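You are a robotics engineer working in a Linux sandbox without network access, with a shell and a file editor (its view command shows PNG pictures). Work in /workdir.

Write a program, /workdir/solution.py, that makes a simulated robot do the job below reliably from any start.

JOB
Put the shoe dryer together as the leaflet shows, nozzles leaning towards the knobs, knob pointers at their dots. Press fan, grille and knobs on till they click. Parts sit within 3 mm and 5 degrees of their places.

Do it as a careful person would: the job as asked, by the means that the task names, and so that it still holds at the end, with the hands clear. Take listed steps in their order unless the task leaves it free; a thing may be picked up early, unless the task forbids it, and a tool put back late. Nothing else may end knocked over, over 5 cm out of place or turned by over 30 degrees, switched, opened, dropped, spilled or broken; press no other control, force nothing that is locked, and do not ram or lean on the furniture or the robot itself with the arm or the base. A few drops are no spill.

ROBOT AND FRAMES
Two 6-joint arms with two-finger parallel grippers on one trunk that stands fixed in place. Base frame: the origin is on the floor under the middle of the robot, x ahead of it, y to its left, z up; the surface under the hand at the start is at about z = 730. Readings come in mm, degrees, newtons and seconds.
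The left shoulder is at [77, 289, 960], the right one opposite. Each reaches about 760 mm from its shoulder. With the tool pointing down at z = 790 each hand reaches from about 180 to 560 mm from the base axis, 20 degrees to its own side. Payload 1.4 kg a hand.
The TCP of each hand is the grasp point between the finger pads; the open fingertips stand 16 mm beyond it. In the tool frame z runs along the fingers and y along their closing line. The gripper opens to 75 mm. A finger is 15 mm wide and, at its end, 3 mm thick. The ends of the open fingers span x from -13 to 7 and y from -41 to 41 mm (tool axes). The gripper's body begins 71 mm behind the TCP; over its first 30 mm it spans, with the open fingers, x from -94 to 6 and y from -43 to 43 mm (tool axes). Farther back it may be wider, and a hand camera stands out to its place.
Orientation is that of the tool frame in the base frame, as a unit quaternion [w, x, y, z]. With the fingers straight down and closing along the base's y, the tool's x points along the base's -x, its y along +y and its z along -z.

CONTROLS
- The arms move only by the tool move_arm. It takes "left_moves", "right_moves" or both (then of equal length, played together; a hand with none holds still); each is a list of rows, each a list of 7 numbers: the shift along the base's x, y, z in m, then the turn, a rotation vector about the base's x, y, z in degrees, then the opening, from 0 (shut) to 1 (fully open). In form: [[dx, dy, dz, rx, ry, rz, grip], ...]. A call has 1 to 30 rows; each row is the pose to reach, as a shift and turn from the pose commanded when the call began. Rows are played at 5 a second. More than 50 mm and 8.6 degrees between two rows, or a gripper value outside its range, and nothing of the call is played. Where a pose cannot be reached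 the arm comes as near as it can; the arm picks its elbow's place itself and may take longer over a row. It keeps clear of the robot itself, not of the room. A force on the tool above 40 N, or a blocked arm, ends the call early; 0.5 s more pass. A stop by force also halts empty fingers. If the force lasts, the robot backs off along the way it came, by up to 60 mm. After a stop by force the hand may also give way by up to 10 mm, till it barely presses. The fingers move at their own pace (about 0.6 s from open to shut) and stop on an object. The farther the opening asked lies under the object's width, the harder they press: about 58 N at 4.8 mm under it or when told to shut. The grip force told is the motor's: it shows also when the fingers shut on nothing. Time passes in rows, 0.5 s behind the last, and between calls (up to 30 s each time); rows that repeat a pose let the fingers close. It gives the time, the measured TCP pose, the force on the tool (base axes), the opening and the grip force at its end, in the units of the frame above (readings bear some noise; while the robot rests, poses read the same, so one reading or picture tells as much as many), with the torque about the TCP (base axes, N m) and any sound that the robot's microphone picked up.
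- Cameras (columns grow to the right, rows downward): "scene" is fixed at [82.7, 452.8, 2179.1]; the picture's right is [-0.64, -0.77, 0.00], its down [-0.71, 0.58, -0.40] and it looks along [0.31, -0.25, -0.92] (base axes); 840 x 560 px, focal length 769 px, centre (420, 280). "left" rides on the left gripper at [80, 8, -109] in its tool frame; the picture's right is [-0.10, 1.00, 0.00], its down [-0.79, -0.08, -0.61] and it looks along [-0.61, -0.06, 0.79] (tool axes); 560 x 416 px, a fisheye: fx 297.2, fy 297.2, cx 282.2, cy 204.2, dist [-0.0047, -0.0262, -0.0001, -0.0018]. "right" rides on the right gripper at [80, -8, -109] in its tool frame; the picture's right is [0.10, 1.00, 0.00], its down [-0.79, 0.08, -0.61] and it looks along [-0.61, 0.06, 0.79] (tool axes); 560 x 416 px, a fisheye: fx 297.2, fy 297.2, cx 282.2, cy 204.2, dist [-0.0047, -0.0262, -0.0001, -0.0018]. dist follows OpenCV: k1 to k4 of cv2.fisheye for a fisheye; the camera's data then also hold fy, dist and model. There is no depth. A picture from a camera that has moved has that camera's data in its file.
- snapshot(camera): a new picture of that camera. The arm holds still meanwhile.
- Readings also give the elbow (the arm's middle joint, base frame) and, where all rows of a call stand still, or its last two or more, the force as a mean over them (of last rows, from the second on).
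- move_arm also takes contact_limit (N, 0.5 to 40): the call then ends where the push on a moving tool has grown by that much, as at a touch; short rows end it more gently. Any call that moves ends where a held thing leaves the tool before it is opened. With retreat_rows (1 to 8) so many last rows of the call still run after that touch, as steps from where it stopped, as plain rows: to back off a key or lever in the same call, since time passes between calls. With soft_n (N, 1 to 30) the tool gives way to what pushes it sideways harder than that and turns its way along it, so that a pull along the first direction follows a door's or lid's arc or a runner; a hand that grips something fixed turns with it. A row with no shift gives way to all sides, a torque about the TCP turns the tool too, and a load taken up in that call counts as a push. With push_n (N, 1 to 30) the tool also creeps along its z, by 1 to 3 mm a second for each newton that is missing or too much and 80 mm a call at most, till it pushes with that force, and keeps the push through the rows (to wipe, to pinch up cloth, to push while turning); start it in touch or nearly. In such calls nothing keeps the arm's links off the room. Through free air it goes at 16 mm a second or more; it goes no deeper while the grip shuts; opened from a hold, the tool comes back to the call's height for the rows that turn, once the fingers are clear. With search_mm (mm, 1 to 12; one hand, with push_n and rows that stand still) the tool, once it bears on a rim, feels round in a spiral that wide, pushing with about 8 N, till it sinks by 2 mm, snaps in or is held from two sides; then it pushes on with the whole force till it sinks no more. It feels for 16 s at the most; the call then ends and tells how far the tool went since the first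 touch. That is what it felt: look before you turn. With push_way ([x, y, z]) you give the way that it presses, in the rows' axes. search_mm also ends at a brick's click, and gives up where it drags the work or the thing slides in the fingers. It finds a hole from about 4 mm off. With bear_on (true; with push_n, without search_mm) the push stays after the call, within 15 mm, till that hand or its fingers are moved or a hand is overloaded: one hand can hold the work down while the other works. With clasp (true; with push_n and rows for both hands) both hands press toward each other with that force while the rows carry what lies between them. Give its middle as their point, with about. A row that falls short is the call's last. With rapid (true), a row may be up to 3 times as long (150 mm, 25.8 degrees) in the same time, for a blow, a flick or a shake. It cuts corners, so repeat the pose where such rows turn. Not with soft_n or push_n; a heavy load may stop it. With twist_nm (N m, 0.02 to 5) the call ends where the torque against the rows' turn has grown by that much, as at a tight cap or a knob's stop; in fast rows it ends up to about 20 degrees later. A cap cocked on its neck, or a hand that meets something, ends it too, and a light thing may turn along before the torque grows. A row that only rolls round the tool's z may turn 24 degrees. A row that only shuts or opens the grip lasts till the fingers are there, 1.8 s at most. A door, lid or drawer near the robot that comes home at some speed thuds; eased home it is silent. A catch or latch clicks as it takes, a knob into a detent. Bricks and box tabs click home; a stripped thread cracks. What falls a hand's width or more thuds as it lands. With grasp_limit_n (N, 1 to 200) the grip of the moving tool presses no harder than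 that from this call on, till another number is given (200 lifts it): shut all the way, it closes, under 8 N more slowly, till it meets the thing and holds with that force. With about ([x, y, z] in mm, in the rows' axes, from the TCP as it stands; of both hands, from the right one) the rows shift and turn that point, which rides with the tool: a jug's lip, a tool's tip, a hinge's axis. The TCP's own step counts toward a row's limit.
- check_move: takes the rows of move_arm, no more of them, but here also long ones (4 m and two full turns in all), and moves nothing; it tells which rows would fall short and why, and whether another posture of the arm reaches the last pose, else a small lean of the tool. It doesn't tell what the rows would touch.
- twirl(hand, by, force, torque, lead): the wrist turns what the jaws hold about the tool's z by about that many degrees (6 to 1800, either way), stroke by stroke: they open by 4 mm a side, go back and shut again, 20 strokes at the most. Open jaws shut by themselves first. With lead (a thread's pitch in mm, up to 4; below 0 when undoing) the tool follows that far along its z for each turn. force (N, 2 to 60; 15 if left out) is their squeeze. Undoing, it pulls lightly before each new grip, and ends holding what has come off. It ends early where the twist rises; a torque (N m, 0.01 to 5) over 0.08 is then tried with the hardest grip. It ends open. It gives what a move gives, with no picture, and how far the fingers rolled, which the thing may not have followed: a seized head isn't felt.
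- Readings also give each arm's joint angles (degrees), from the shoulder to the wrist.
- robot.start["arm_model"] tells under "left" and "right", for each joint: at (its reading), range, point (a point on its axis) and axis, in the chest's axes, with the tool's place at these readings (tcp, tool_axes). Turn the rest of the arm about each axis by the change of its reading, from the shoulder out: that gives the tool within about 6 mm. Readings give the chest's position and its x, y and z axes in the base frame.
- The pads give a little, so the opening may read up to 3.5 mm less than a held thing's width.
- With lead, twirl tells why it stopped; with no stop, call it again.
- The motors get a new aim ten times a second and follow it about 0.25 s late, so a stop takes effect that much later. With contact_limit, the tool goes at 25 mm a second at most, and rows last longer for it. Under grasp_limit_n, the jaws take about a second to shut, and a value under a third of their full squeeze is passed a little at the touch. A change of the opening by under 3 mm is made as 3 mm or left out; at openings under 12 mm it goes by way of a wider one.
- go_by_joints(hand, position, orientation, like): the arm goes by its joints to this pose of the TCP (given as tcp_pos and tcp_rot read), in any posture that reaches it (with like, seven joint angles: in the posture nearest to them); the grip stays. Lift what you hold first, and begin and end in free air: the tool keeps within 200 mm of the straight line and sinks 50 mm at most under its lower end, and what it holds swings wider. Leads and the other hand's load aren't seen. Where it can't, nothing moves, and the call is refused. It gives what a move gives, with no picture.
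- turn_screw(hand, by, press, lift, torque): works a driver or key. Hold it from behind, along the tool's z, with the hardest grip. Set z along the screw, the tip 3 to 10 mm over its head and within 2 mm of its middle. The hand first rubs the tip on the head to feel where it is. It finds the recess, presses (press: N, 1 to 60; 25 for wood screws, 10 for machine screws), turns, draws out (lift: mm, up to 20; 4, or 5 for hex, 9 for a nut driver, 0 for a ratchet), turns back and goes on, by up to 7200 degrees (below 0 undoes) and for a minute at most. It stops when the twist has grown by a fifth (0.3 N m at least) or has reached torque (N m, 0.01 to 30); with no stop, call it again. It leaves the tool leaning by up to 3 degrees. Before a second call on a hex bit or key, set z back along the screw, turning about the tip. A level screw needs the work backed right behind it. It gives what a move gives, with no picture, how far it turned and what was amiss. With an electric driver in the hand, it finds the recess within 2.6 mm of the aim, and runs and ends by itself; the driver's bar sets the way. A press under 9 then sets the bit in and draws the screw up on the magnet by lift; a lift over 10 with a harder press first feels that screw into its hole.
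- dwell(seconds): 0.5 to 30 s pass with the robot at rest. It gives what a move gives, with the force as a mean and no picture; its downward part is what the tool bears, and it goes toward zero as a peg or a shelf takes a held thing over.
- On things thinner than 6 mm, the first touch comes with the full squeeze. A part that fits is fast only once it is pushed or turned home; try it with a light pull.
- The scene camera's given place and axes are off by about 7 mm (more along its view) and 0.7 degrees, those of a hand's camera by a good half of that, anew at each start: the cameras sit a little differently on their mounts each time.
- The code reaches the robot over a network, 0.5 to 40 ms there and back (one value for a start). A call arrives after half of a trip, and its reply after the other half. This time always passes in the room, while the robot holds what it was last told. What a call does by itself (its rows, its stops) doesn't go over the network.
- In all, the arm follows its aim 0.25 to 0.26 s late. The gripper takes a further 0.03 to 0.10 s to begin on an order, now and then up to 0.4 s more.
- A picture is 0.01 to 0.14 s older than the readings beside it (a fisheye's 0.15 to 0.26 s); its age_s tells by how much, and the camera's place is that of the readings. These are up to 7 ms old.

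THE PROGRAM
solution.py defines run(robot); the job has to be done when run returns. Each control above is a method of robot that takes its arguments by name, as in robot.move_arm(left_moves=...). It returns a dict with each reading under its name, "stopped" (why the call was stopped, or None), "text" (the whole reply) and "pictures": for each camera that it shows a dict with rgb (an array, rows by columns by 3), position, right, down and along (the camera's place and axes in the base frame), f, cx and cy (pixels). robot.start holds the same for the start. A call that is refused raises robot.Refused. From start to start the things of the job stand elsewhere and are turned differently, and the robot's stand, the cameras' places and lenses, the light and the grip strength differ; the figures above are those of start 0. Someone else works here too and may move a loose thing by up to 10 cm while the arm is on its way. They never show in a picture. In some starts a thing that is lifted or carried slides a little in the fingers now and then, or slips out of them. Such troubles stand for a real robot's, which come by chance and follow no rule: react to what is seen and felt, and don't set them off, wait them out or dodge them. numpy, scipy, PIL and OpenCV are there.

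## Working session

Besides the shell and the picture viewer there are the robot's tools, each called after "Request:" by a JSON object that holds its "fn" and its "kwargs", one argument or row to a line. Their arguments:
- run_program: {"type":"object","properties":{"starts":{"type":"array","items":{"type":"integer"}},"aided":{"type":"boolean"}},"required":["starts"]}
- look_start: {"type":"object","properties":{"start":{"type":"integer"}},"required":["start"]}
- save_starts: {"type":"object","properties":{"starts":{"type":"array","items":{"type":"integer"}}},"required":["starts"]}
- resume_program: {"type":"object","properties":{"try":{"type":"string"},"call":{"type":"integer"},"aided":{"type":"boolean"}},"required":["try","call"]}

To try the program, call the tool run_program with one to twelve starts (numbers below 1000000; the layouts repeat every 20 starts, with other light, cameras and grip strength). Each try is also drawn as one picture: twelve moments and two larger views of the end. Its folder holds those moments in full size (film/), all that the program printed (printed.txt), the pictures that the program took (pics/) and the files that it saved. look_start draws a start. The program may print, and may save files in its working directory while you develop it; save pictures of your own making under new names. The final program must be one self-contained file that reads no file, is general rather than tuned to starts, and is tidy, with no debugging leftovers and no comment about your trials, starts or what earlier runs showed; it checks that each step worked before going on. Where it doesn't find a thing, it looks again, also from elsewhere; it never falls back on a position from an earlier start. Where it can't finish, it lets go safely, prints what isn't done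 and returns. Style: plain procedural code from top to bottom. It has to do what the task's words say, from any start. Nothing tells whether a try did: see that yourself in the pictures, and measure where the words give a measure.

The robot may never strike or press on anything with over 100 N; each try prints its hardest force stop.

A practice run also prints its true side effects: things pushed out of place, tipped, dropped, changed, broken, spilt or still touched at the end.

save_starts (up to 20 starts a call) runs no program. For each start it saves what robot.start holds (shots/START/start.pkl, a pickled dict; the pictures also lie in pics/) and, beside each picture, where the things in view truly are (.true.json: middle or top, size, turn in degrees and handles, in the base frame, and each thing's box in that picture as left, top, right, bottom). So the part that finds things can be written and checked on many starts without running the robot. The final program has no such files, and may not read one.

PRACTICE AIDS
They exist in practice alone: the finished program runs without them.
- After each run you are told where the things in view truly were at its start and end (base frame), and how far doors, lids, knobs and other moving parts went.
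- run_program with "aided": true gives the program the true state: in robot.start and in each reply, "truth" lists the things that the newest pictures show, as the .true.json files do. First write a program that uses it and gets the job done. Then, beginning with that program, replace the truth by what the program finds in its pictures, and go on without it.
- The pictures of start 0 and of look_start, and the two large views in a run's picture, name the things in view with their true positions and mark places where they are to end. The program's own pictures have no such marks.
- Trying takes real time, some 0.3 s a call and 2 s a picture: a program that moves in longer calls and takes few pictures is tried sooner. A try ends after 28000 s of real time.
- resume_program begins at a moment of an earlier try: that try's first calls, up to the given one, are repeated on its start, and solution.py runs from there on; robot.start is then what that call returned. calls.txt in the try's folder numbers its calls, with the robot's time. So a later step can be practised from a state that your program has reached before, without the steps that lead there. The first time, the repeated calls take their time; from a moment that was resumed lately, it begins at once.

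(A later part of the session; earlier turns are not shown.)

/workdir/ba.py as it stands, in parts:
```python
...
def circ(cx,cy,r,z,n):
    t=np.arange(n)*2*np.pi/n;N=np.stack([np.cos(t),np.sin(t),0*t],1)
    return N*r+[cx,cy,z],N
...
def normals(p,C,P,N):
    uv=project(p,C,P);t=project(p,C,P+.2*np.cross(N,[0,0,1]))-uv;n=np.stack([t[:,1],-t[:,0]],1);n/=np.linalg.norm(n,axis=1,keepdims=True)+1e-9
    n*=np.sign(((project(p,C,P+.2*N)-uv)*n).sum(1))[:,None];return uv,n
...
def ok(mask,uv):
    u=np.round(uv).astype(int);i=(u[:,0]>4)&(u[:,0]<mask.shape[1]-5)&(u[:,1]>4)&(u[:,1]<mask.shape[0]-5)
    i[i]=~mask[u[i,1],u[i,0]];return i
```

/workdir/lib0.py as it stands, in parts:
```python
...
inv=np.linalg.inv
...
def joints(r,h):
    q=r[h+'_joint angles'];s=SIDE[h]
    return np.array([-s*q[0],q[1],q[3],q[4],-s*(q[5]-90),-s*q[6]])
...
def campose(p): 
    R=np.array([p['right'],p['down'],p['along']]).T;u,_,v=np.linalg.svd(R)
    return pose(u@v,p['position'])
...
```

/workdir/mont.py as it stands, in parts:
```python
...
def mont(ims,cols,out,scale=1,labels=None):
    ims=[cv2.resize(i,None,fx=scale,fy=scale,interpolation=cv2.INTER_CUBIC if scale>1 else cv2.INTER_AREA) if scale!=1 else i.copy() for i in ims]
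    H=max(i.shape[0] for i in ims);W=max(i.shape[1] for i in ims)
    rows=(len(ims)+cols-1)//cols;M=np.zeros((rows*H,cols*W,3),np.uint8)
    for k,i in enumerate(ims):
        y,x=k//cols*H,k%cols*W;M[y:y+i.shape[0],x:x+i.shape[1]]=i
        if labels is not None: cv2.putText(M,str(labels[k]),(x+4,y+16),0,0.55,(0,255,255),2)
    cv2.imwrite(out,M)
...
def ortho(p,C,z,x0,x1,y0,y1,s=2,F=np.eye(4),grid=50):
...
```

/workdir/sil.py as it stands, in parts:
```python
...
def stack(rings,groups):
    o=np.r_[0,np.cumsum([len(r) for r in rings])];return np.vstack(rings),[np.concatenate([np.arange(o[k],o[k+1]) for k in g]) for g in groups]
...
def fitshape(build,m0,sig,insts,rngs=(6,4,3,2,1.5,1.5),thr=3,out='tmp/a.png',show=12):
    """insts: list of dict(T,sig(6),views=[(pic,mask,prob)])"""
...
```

View /workdir/tmp/a.png

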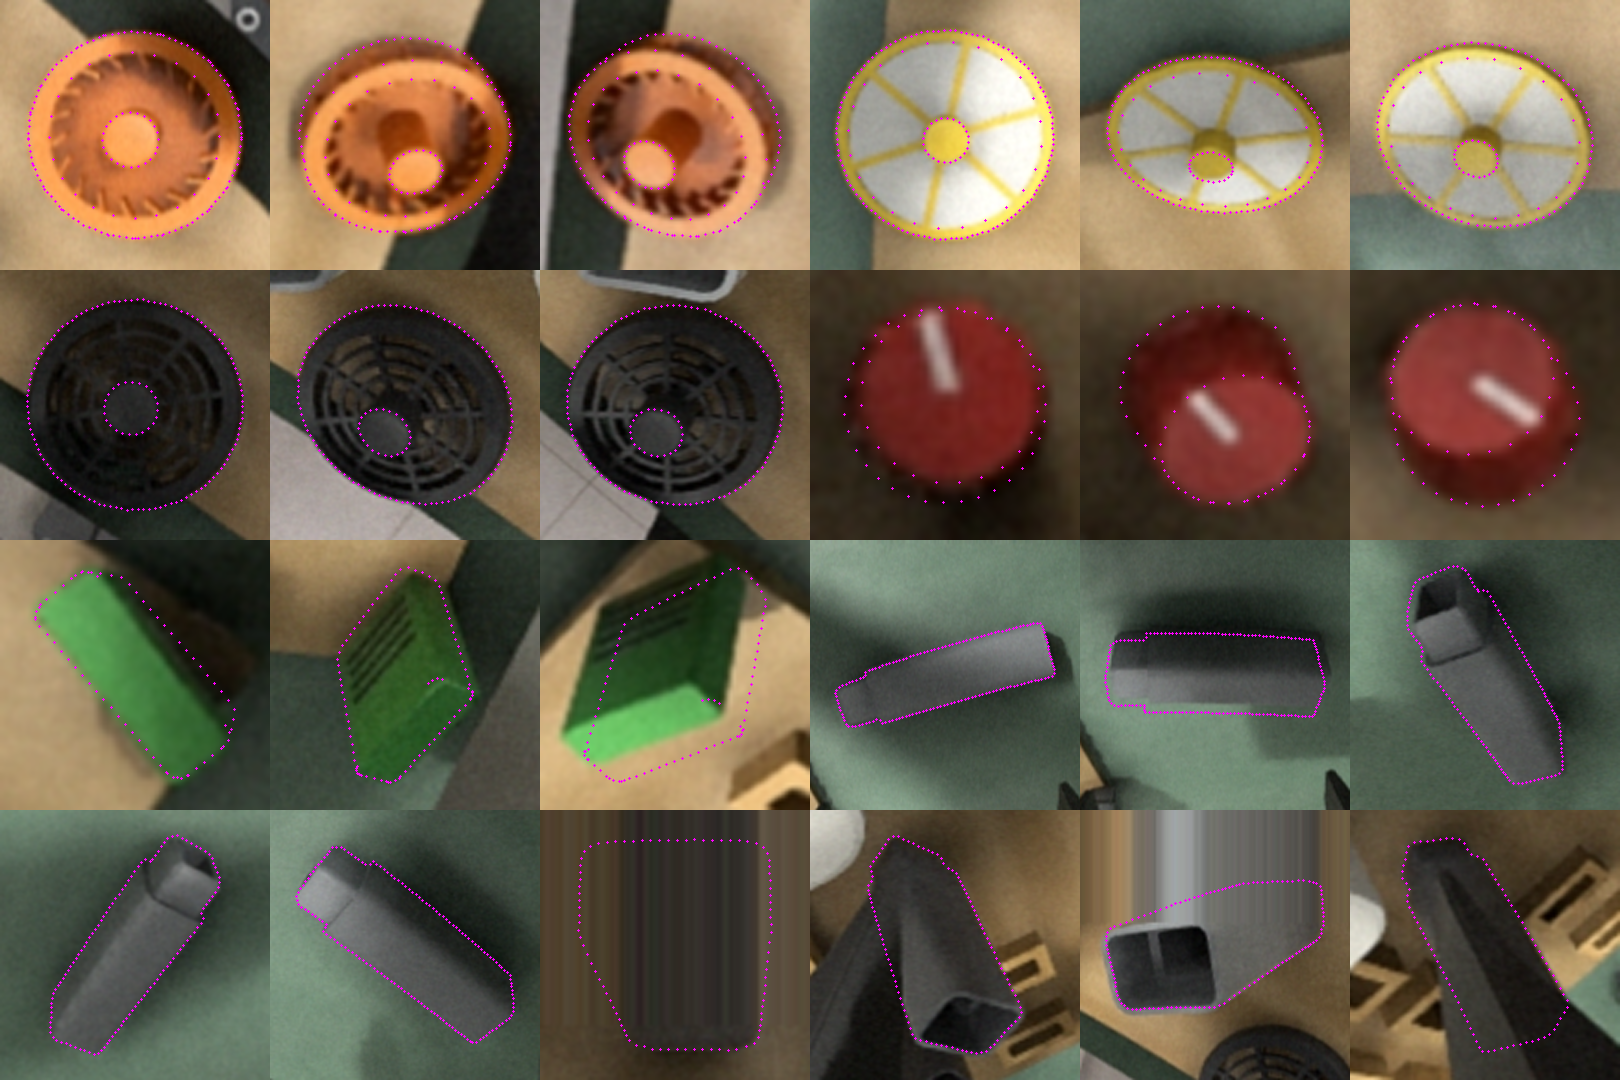

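```bash
cd /workdir; cat > shape3.py <<'E'
from sil import *
pics,K,masks=pickle.load(open('tmp/cal6.pkl','rb'))
for i in(37,75,74,36):
    p=pics[i];print(i,(inv(tcp(p['r'],p['cam']))@campose(p))[:3,3],joints(p['r'],p['cam']))
ZS=[16,0,-20,-40,-57]
def fing(m,p):
    w=p['w'];R=[]
    for s in(1,-1):
        for k in range(5):
            xf,xb,yi,tf,tb=m[5*k:5*k+5];z=ZS[k] if k<4 else m[25]
            R.append(np.array([[xf,s*(w/2+yi),z],[xb,s*(w/2+yi),z],[xb,s*(w/2+tb),z],[xf,s*(w/2+tf),z]]))
        xf,xb,yi,tf,tb=m[20:25]
        R.append(np.array([[m[27],s*(w/2+yi),m[26]],[-88,s*(w/2+yi),m[26]],[-88,s*(w/2+m[28]),m[26]],[m[27],s*(w/2+m[28]),m[26]]]))
    R.append(np.array([[x,y,z] for x in(-94,6) for y in(-43,43) for z in(-68,-84)]))
    return *stack(R,[(k+o,k+o+1) for o in(0,6) for k in range(5)]+[(12,)]),[]
m0=[5,-9,0,3,3, 6,-17,0,7,6, 7,-30,.5,13,11, 8,-52,1,19,18, 9,-88,2,24,24, -57,-68,9,24]
sig=[.3,3,.1,.3,1]+[2,5,1,3,3]*4+[3,3,3,3]
def dark(p):return cv2.GaussianBlur((p['rgb'].max(2)<85).astype(np.float32),(0,0),.7)
I=[]
for h,ids in(('right',range(6,12)),('left',range(18,24))):
    vs=[]
    for i in ids:
        p=dict(pics[i]);p['w']=p['r'][h+'_gripper_width'];T=tcp(p['r'],h);p['C']=inv(T)@campose(p);mk=np.zeros((416,560),bool);mk[305:]=1;vs.append((p,mk,dark(p)))
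    print([v[0]['w'] for v in vs])
    I.append(dict(T=np.eye(4),sig=[2,2,2,.4,.4,.4],views=vs))
vs=[]
for i in range(24,30):
    p=dict(pics[i]);p['w']=75;p['C']=inv(p['T']['right'])@p['C'];mk=np.zeros((416,560),bool);mk[88:]=1;vs.append((p,mk,dark(p)))
I.append(dict(T=np.eye(4),sig=[8,8,8,1,1,1],views=vs))
m,_=fitshape(fing,m0,sig,I,rngs=(12,9,6,4,3,2,1.5),show=18)
print(m[:25].reshape(5,5))
E
time python3 shape3.py
```

```text
37 [  81.63   -7.52 -109.25] [  2.5  48.2  57.8  61.  -13.  -72.7]
75 [  79.96    7.16 -109.05] [ 54.4   7.6 124.6  64.9  23.  103.2]
74 [  79.35    7.11 -109.35] [ -3.8  23.2 108.9  80.7 -15.4  97.4]
36 [  79.27   -9.25 -108.74] [ 6.6 48.5 52.1 58.2  2.   6.4]
[75.0, 60.1, 44.9, 30.0, 14.9, 0.0]
[75.0, 60.1, 44.9, 30.0, 14.9, 0.0]
n 3164 med 0.199 
 m [5.22, -5.67, 0.1, 3.0, 2.87, 5.57, -19.64, 0.12, 5.03, 5.11, 6.55, -37.28, 1.34, 10.09, 10.79, 6.71, -56.37, 2.65, 18.62, 19.69, 7.55, -93.32, 2.04, 23.27, 24.47, -53.46, -67.89, 4.29, 24.1]
 pose [-4.75  1.49  2.28] [-4.75  1.49  2.28  0.07  0.45 -0.39]
 pose [ 4.12 -1.26 -5.15] [ 4.12 -1.26 -5.15  0.1   0.13  0.37]
 pose [-0.23 -0.09 -1.34] [-0.23 -0.09 -1.34 -0.1   0.58 -0.08]
[[  5.22  -5.67   0.1    3.     2.87]
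 [  5.57 -19.64   0.12   5.03   5.11]
 [  6.55 -37.28   1.34  10.09  10.79]
 [  6.71 -56.37   2.65  18.62  19.69]
 [  7.55 -93.32   2.04  23.27  24.47]]
real	0m10.346s
user	0m14.553s
sys	0m0.176s
```

View /workdir/tmp/a.png

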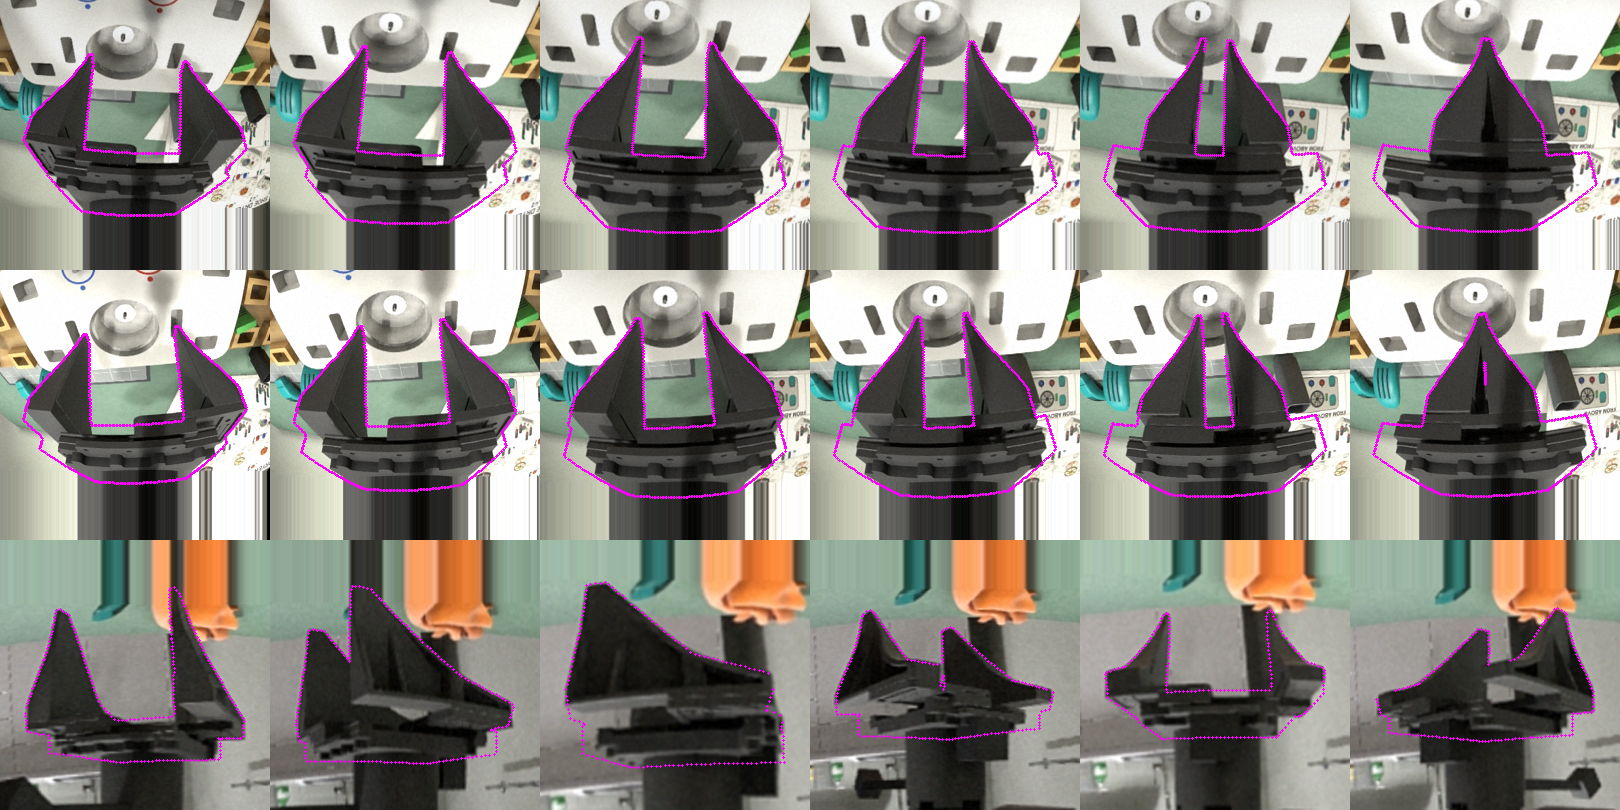

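```bash
cd /workdir
cat > geo1.py <<'E'
from ba2 import *
log,pics=pickle.load(open('runs/005_start9/log.pkl','rb'));Cs,m,good,x=pickle.load(open('tmp/kin2.pkl','rb'))
p6,K,masks=pickle.load(open('tmp/cal6.pkl','rb'))
log4,p4=pickle.load(open('runs/004_start5/log.pkl','rb'));C4,_=pickle.load(open('tmp/ba1.pkl','rb'))
views=[(pics[i],Cs[i]) for i in good]
for i,C in C4.items():C=C.copy();C[:3,3]*=98/105;views.append((p4[i],C))
views+=[(p,inv(K)@p['C']) for p in p6 if p.get('good')]
pickle.dump((views,masks),open('tmp/views.pkl','wb'))
def scan(cx,cy,rs,zs,vis,pol=0,n=32):
    S=np.zeros((len(zs),len(rs)));Cn=S.copy()
    for p,C in views:
        if np.linalg.norm(C[:3,3]-[cx,cy,0])>260:continue
        g=cv2.GaussianBlur(p['rgb'].mean(2).astype(np.float32),(0,0),.6);gx,gy=cv2.Sobel(g,-1,1,0)/8,cv2.Sobel(g,-1,0,1)/8
        for a,z in enumerate(zs):
            for b,r in enumerate(rs):
                P,N=circ(cx,cy,r,z,n);uv,nn=normals(p,C,P,N);k=ok(masks[p['cam']],uv)&vis(P,C[:3,3])
                if k.any():
                    f=lambda im:map_coordinates(im,[uv[k,1],uv[k,0]],order=1);S[a,b]+=np.minimum(abs(f(gx)*nn[k,0]+f(gy)*nn[k,1]),12).sum();Cn[a,b]+=k.sum()
    return S/np.maximum(Cn,30)
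def vis(P,c):q=P+(c-P)*((0-P[:,2])/(c[2]-P[:,2]))[:,None];return np.hypot(q[:,0]-21,q[:,1])<37
from scipy.ndimage import maximum_filter
def peaks(S,rs,zs,n=6):
    i,j=np.nonzero(S==maximum_filter(S,5));o=np.argsort(-S[i,j])[:n];print([(float(rs[j[k]]),float(zs[i[k]]),round(float(S[i[k],j[k]]),1)) for k in o])
views=views[60:76]+views[:60:3]
rs=np.arange(32,40,.5);zs=np.arange(-58,-2,1.);peaks(scan(21,0,rs,zs,vis),rs,zs)
rs=np.arange(9,18,.5);zs=np.arange(-58,-35,1.);peaks(scan(21,0,rs,zs,vis,n=16),rs,zs,3)
rs=np.arange(1,4,.25);zs=np.arange(-58,-25,1.);peaks(scan(21,0,rs,zs,vis,n=8),rs,zs,4)
rs=np.arange(1.5,4,.25);zs=np.arange(0,18,.5);peaks(scan(-57,32,rs,zs,lambda P,c:P[:,2]>-1,n=8),rs,zs,4)
E
time python3 geo1.py
python3 - <<'E'
from mont import *
views,masks=pickle.load(open('tmp/views.pkl','rb'))
p6,K,masks=pickle.load(open('tmp/cal6.pkl','rb'))
sc=pickle.load(open('runs/005_start9/log.pkl','rb'))[1][0]
# plane sweep for shelf height and leaflet plane using scene pictures of several starts
ims=[]
for s in(1,9,16):
    p=pickle.load(open(f'shots/{s}/start.pkl','rb'))['pictures']['scene'];ims.append(ortho(p,campose(p),860,-100,300,-500,500,.8,grid=100))
for s in(8,12,5):
    p=pickle.load(open(f'shots/{s}/start.pkl','rb'))['pictures']['scene'];ims.append(ortho(p,campose(p),860,-100,300,-500,500,.8,grid=100))
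mont(ims,2,'tmp/a.png')
E
```

```text
[(39.0, -10.0, 7.6), (35.0, -42.0, 6.6), (35.0, -10.0, 6.4), (39.5, -3.0, 4.8), (39.5, -58.0, 4.2), (36.5, -57.0, 4.2)]
[(13.0, -39.0, 10.9), (9.0, -50.0, 5.0), (10.0, -54.0, 4.9)]
[(2.5, -37.0, 11.3), (1.75, -27.0, 10.6), (3.75, -58.0, 3.3)]
[(3.0, 0.0, 10.6), (3.0, 9.0, 9.8), (1.75, 10.0, 9.6), (3.25, 6.0, 9.0)]
real	0m4.706s
user	0m4.462s
sys	0m0.352s
```

View /workdir/tmp/a.png

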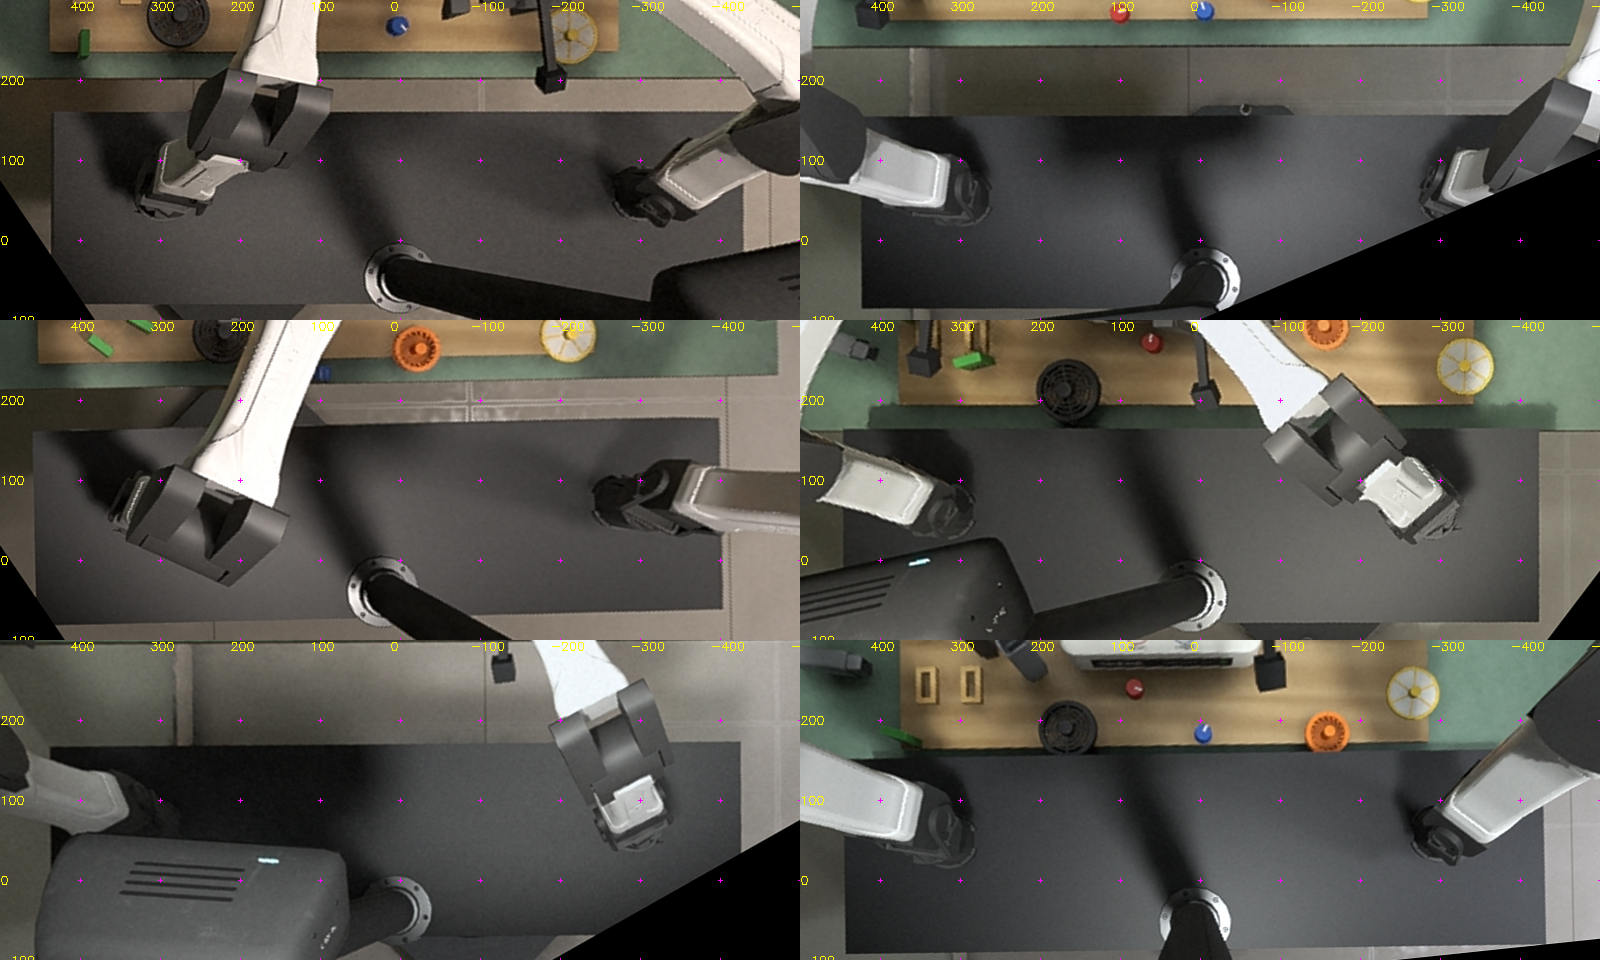

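```bash
cd /workdir; ls -la; cat lib0.py
```

```text
total 112
drwxr-xr-x  8 agent agent 4096 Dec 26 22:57 .
drwxr-xr-x 22 root  root  4096 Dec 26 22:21 ..
drwxr-xr-x  2 agent agent 4096 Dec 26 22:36 __pycache__
-rw-r--r--  1 agent agent 1991 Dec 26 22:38 ba.py
-rw-r--r--  1 agent agent 2800 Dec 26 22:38 ba1.py
-rw-r--r--  1 agent agent 4649 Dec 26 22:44 ba2.py
-rw-r--r--  1 agent agent 1884 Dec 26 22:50 cal6.py
-rw-r--r--  1 agent agent  749 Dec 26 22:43 dyn1.py
-rw-r--r--  1 agent agent 1881 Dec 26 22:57 geo1.py
-rw-r--r--  1 agent agent 1041 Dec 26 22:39 kin1.py
-rw-r--r--  1 agent agent 1087 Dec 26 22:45 kin2.py
-rw-r--r--  1 agent agent 1793 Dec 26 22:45 kin3.py
-rw-r--r--  1 agent agent 4883 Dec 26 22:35 lib0.py
-rw-r--r--  1 agent agent 1449 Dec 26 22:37 mont.py
drwxr-xr-x  2 agent agent 4096 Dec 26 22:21 pics
drwxr-xr-x  7 agent agent 4096 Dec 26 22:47 runs
-rw-r--r--  1 agent agent 1765 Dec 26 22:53 shape1.py
-rw-r--r--  1 agent agent 2893 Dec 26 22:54 shape2.py
-rw-r--r--  1 agent agent 1657 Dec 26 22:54 shape3.py
drwxr-xr-x 22 agent agent 4096 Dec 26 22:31 shots
-rw-r--r--  1 agent agent 5084 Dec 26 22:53 sil.py
-rw-r--r--  1 agent agent 2942 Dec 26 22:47 solution.py
drwxr-xr-x  3 agent agent 4096 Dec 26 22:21 start0
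drwxr-xr-x  2 agent agent 4096 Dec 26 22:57 tmp
import numpy as np, cv2, pickle, json
from scipy.spatial.transform import Rotation as Rot
np.set_printoptions(precision=2,suppress=True,linewidth=170)
SIDE={'left':1,'right':-1}
def rx(a): a=np.radians(a);c,s=np.cos(a),np.sin(a); return np.array([[1,0,0],[0,c,-s],[0,s,c]])
def ry(a): a=np.radians(a);c,s=np.cos(a),np.sin(a); return np.array([[c,0,s],[0,1,0],[-s,0,c]])
def rz(a): a=np.radians(a);c,s=np.cos(a),np.sin(a); return np.array([[c,-s,0],[s,c,0],[0,0,1]])
def pose(R,p):
    T=np.eye(4);T[:3,:3]=R;T[:3,3]=p;return T
inv=np.linalg.inv
DOWN=ry(180)
def joints(r,h):
    q=r[h+'_joint angles'];s=SIDE[h]
    return np.array([-s*q[0],q[1],q[3],q[4],-s*(q[5]-90),-s*q[6]])
def tcp(r,h):
    w,x,y,z=r[h+'_tcp_rot']
    return pose(Rot.from_quat([x,y,z,w]).as_matrix(),r[h+'_tcp_pos'])
def fk(h,a,links=False):
    R1=rz(a[0]);p0=np.array([60,300*SIDE[h],960.])+R1@[20,0,0]
    p1=p0+R1@ry(a[1])@[0,0,264]
    p2=p1+R1@ry(a[1]+a[2]-13.76)@[0,0,252.24]
    F=R1@ry(a[1]+a[2]+a[3]);p3=p2+F@[0,0,74]
    R=F@rx(a[4])@rz(a[5])
    T=pose(R,p3+R@[44,0,166.3])
    return (T,[p0,p1,p2,p3]) if links else T
LO=np.array([-148,-88,2,-88,-88,-118.]);HI=np.array([148,118,175,88,88,118.])
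def ik(h,T):
    R=T[:3,:3];W=T[:3,3]-R@[44,0,166.3]-[60,300*SIDE[h],960]
    yaw=np.degrees(np.arctan2(W[1],W[0]));M=rz(-yaw)@R
    th=np.degrees(np.arctan2(M[0,2],M[2,2]))%360;wy=-np.degrees(np.arcsin(np.clip(M[1,2],-1,1)))
    K=(ry(th)@rx(wy)).T@M;roll=np.degrees(np.arctan2(K[1,0],K[0,0]))
    r=np.hypot(W[0],W[1])-20-74*np.sin(np.radians(th));z=W[2]-74*np.cos(np.radians(th))
    c=(r*r+z*z-264**2-252.24**2)/(2*264*252.24)
    if abs(c)>1:return None
    e=np.arccos(c);p1=np.degrees(np.arctan2(r,z)-np.arctan2(252.24*np.sin(e),264+252.24*np.cos(e)))
    p2=np.degrees(e)+13.76
    a=np.array([yaw,p1,p2,th-p1-p2,wy,roll])
    return a if np.all(a>LO) and np.all(a<HI) else None
def campose(p): 
    R=np.array([p['right'],p['down'],p['along']]).T;u,_,v=np.linalg.svd(R)
    return pose(u@v,p['position'])
def project(p,C,X):
    Y=(np.asarray(X,float)-C[:3,3])@C[:3,:3]
    if p.get('model')=='fisheye':
        r=np.hypot(Y[...,0],Y[...,1])+1e-9;t=np.arctan2(r,Y[...,2]);k=p['dist'];t2=t*t
        s=t*(1+t2*(k[0]+t2*(k[1]+t2*(k[2]+t2*k[3]))))/r
    else: s=1/Y[...,2]
    return np.stack([p['cx']+p['f']*s*Y[...,0],p['cy']+p.get('fy',p['f'])*s*Y[...,1]],-1)
def rays(p,C,uv):
    uv=np.asarray(uv,float);x=(uv[...,0]-p['cx'])/p['f'];y=(uv[...,1]-p['cy'])/p.get('fy',p['f'])
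    if p.get('model')=='fisheye':
        d=np.hypot(x,y)+1e-9;t=d.copy();k=p['dist']
        for _ in range(12):
            t2=t*t;t=d/(1+t2*(k[0]+t2*(k[1]+t2*(k[2]+t2*k[3]))));t=np.minimum(t,1.5)
        v=np.stack([x/d*np.sin(t),y/d*np.sin(t),np.cos(t)],-1)
    else:
        v=np.stack([x,y,np.ones_like(x)],-1);v/=np.linalg.norm(v,axis=-1,keepdims=True)
    return v@C[:3,:3].T
def onplane(p,C,uv,z):
    v=rays(p,C,uv);return C[:3,3]+v*((z-C[2,3])/v[...,2])[...,None]
class Dev:
    def __init__(s,robot):
        s.robot=robot;s.r=robot.start;s.log=[];s.grip={h:(1.0 if s.r[h+'_gripper_width']>73 else 0.0) for h in SIDE};s.pics=[]
    def T(s,h):return tcp(s.r,h)
    def rows(s,h,Ts,grip=None,**kw):
        T0=s.T(h)
        if grip is not None:s.grip[h]=grip
        rows=[[*((T[:3,3]-T0[:3,3])/1000),*np.degrees(Rot.from_matrix(T[:3,:3]@T0[:3,:3].T).as_rotvec()),s.grip[h]] for T in Ts]
        return s.call(h,rows,**kw)
    def call(s,h,rows,**kw):
        s.r=s.robot.move_arm(**{h+'_moves':[[float(v) for v in r] for r in rows]},**kw)
        s.log.append((h,rows,kw,{k:v for k,v in s.r.items() if k!='pictures'}))
        if s.r['stopped']:print('stopped',s.r['stopped'])
        return s.r
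    def line(s,h,T,grip=None,step=30,turn=7,hold=1,**kw):
        T0=s.T(h);w=Rot.from_matrix(T[:3,:3]@T0[:3,:3].T).as_rotvec();d=T[:3,3]-T0[:3,3]
        n=int(max(1,np.ceil(np.linalg.norm(d)/step),np.ceil(np.degrees(np.linalg.norm(w))/turn)));n=min(n,30-hold)
        Ts=[pose(Rot.from_rotvec(w*i/n).as_matrix()@T0[:3,:3],T0[:3,3]+d*i/n) for i in range(1,n+1)]
        return s.rows(h,Ts+[Ts[-1]]*hold,grip,**kw)
    def jmove(s,h,T,grip=None):
        a1=ik(h,T)
        if a1 is None: print('unreachable',T[:3,3]);return None
        a0=joints(s.r,h);n=1
        while True:
            Ts=[fk(h,a0+(a1-a0)*i/n) for i in range(n+1)]
            if all(np.linalg.norm(A[:3,3]-B[:3,3])<35 and Rot.from_matrix(A[:3,:3].T@B[:3,:3]).magnitude()<np.radians(7) for A,B in zip(Ts,Ts[1:])):break
            n+=1
        Ts=Ts[1:]+[Ts[-1]]
        while Ts:
            s.rows(h,Ts[:30],grip);Ts=Ts[30:]
        return s.r
    def snap(s,cam,tag=''):
        r=s.robot.snapshot(camera=cam);p=dict(r['pictures'][cam]);p.update(cam=cam,tag=tag,r={k:v for k,v in s.r.items() if k!='pictures'},truth=r.get('truth'))
        s.pics.append(p);return p
    def save(s):pickle.dump((s.log,s.pics),open('log.pkl','wb'))
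```

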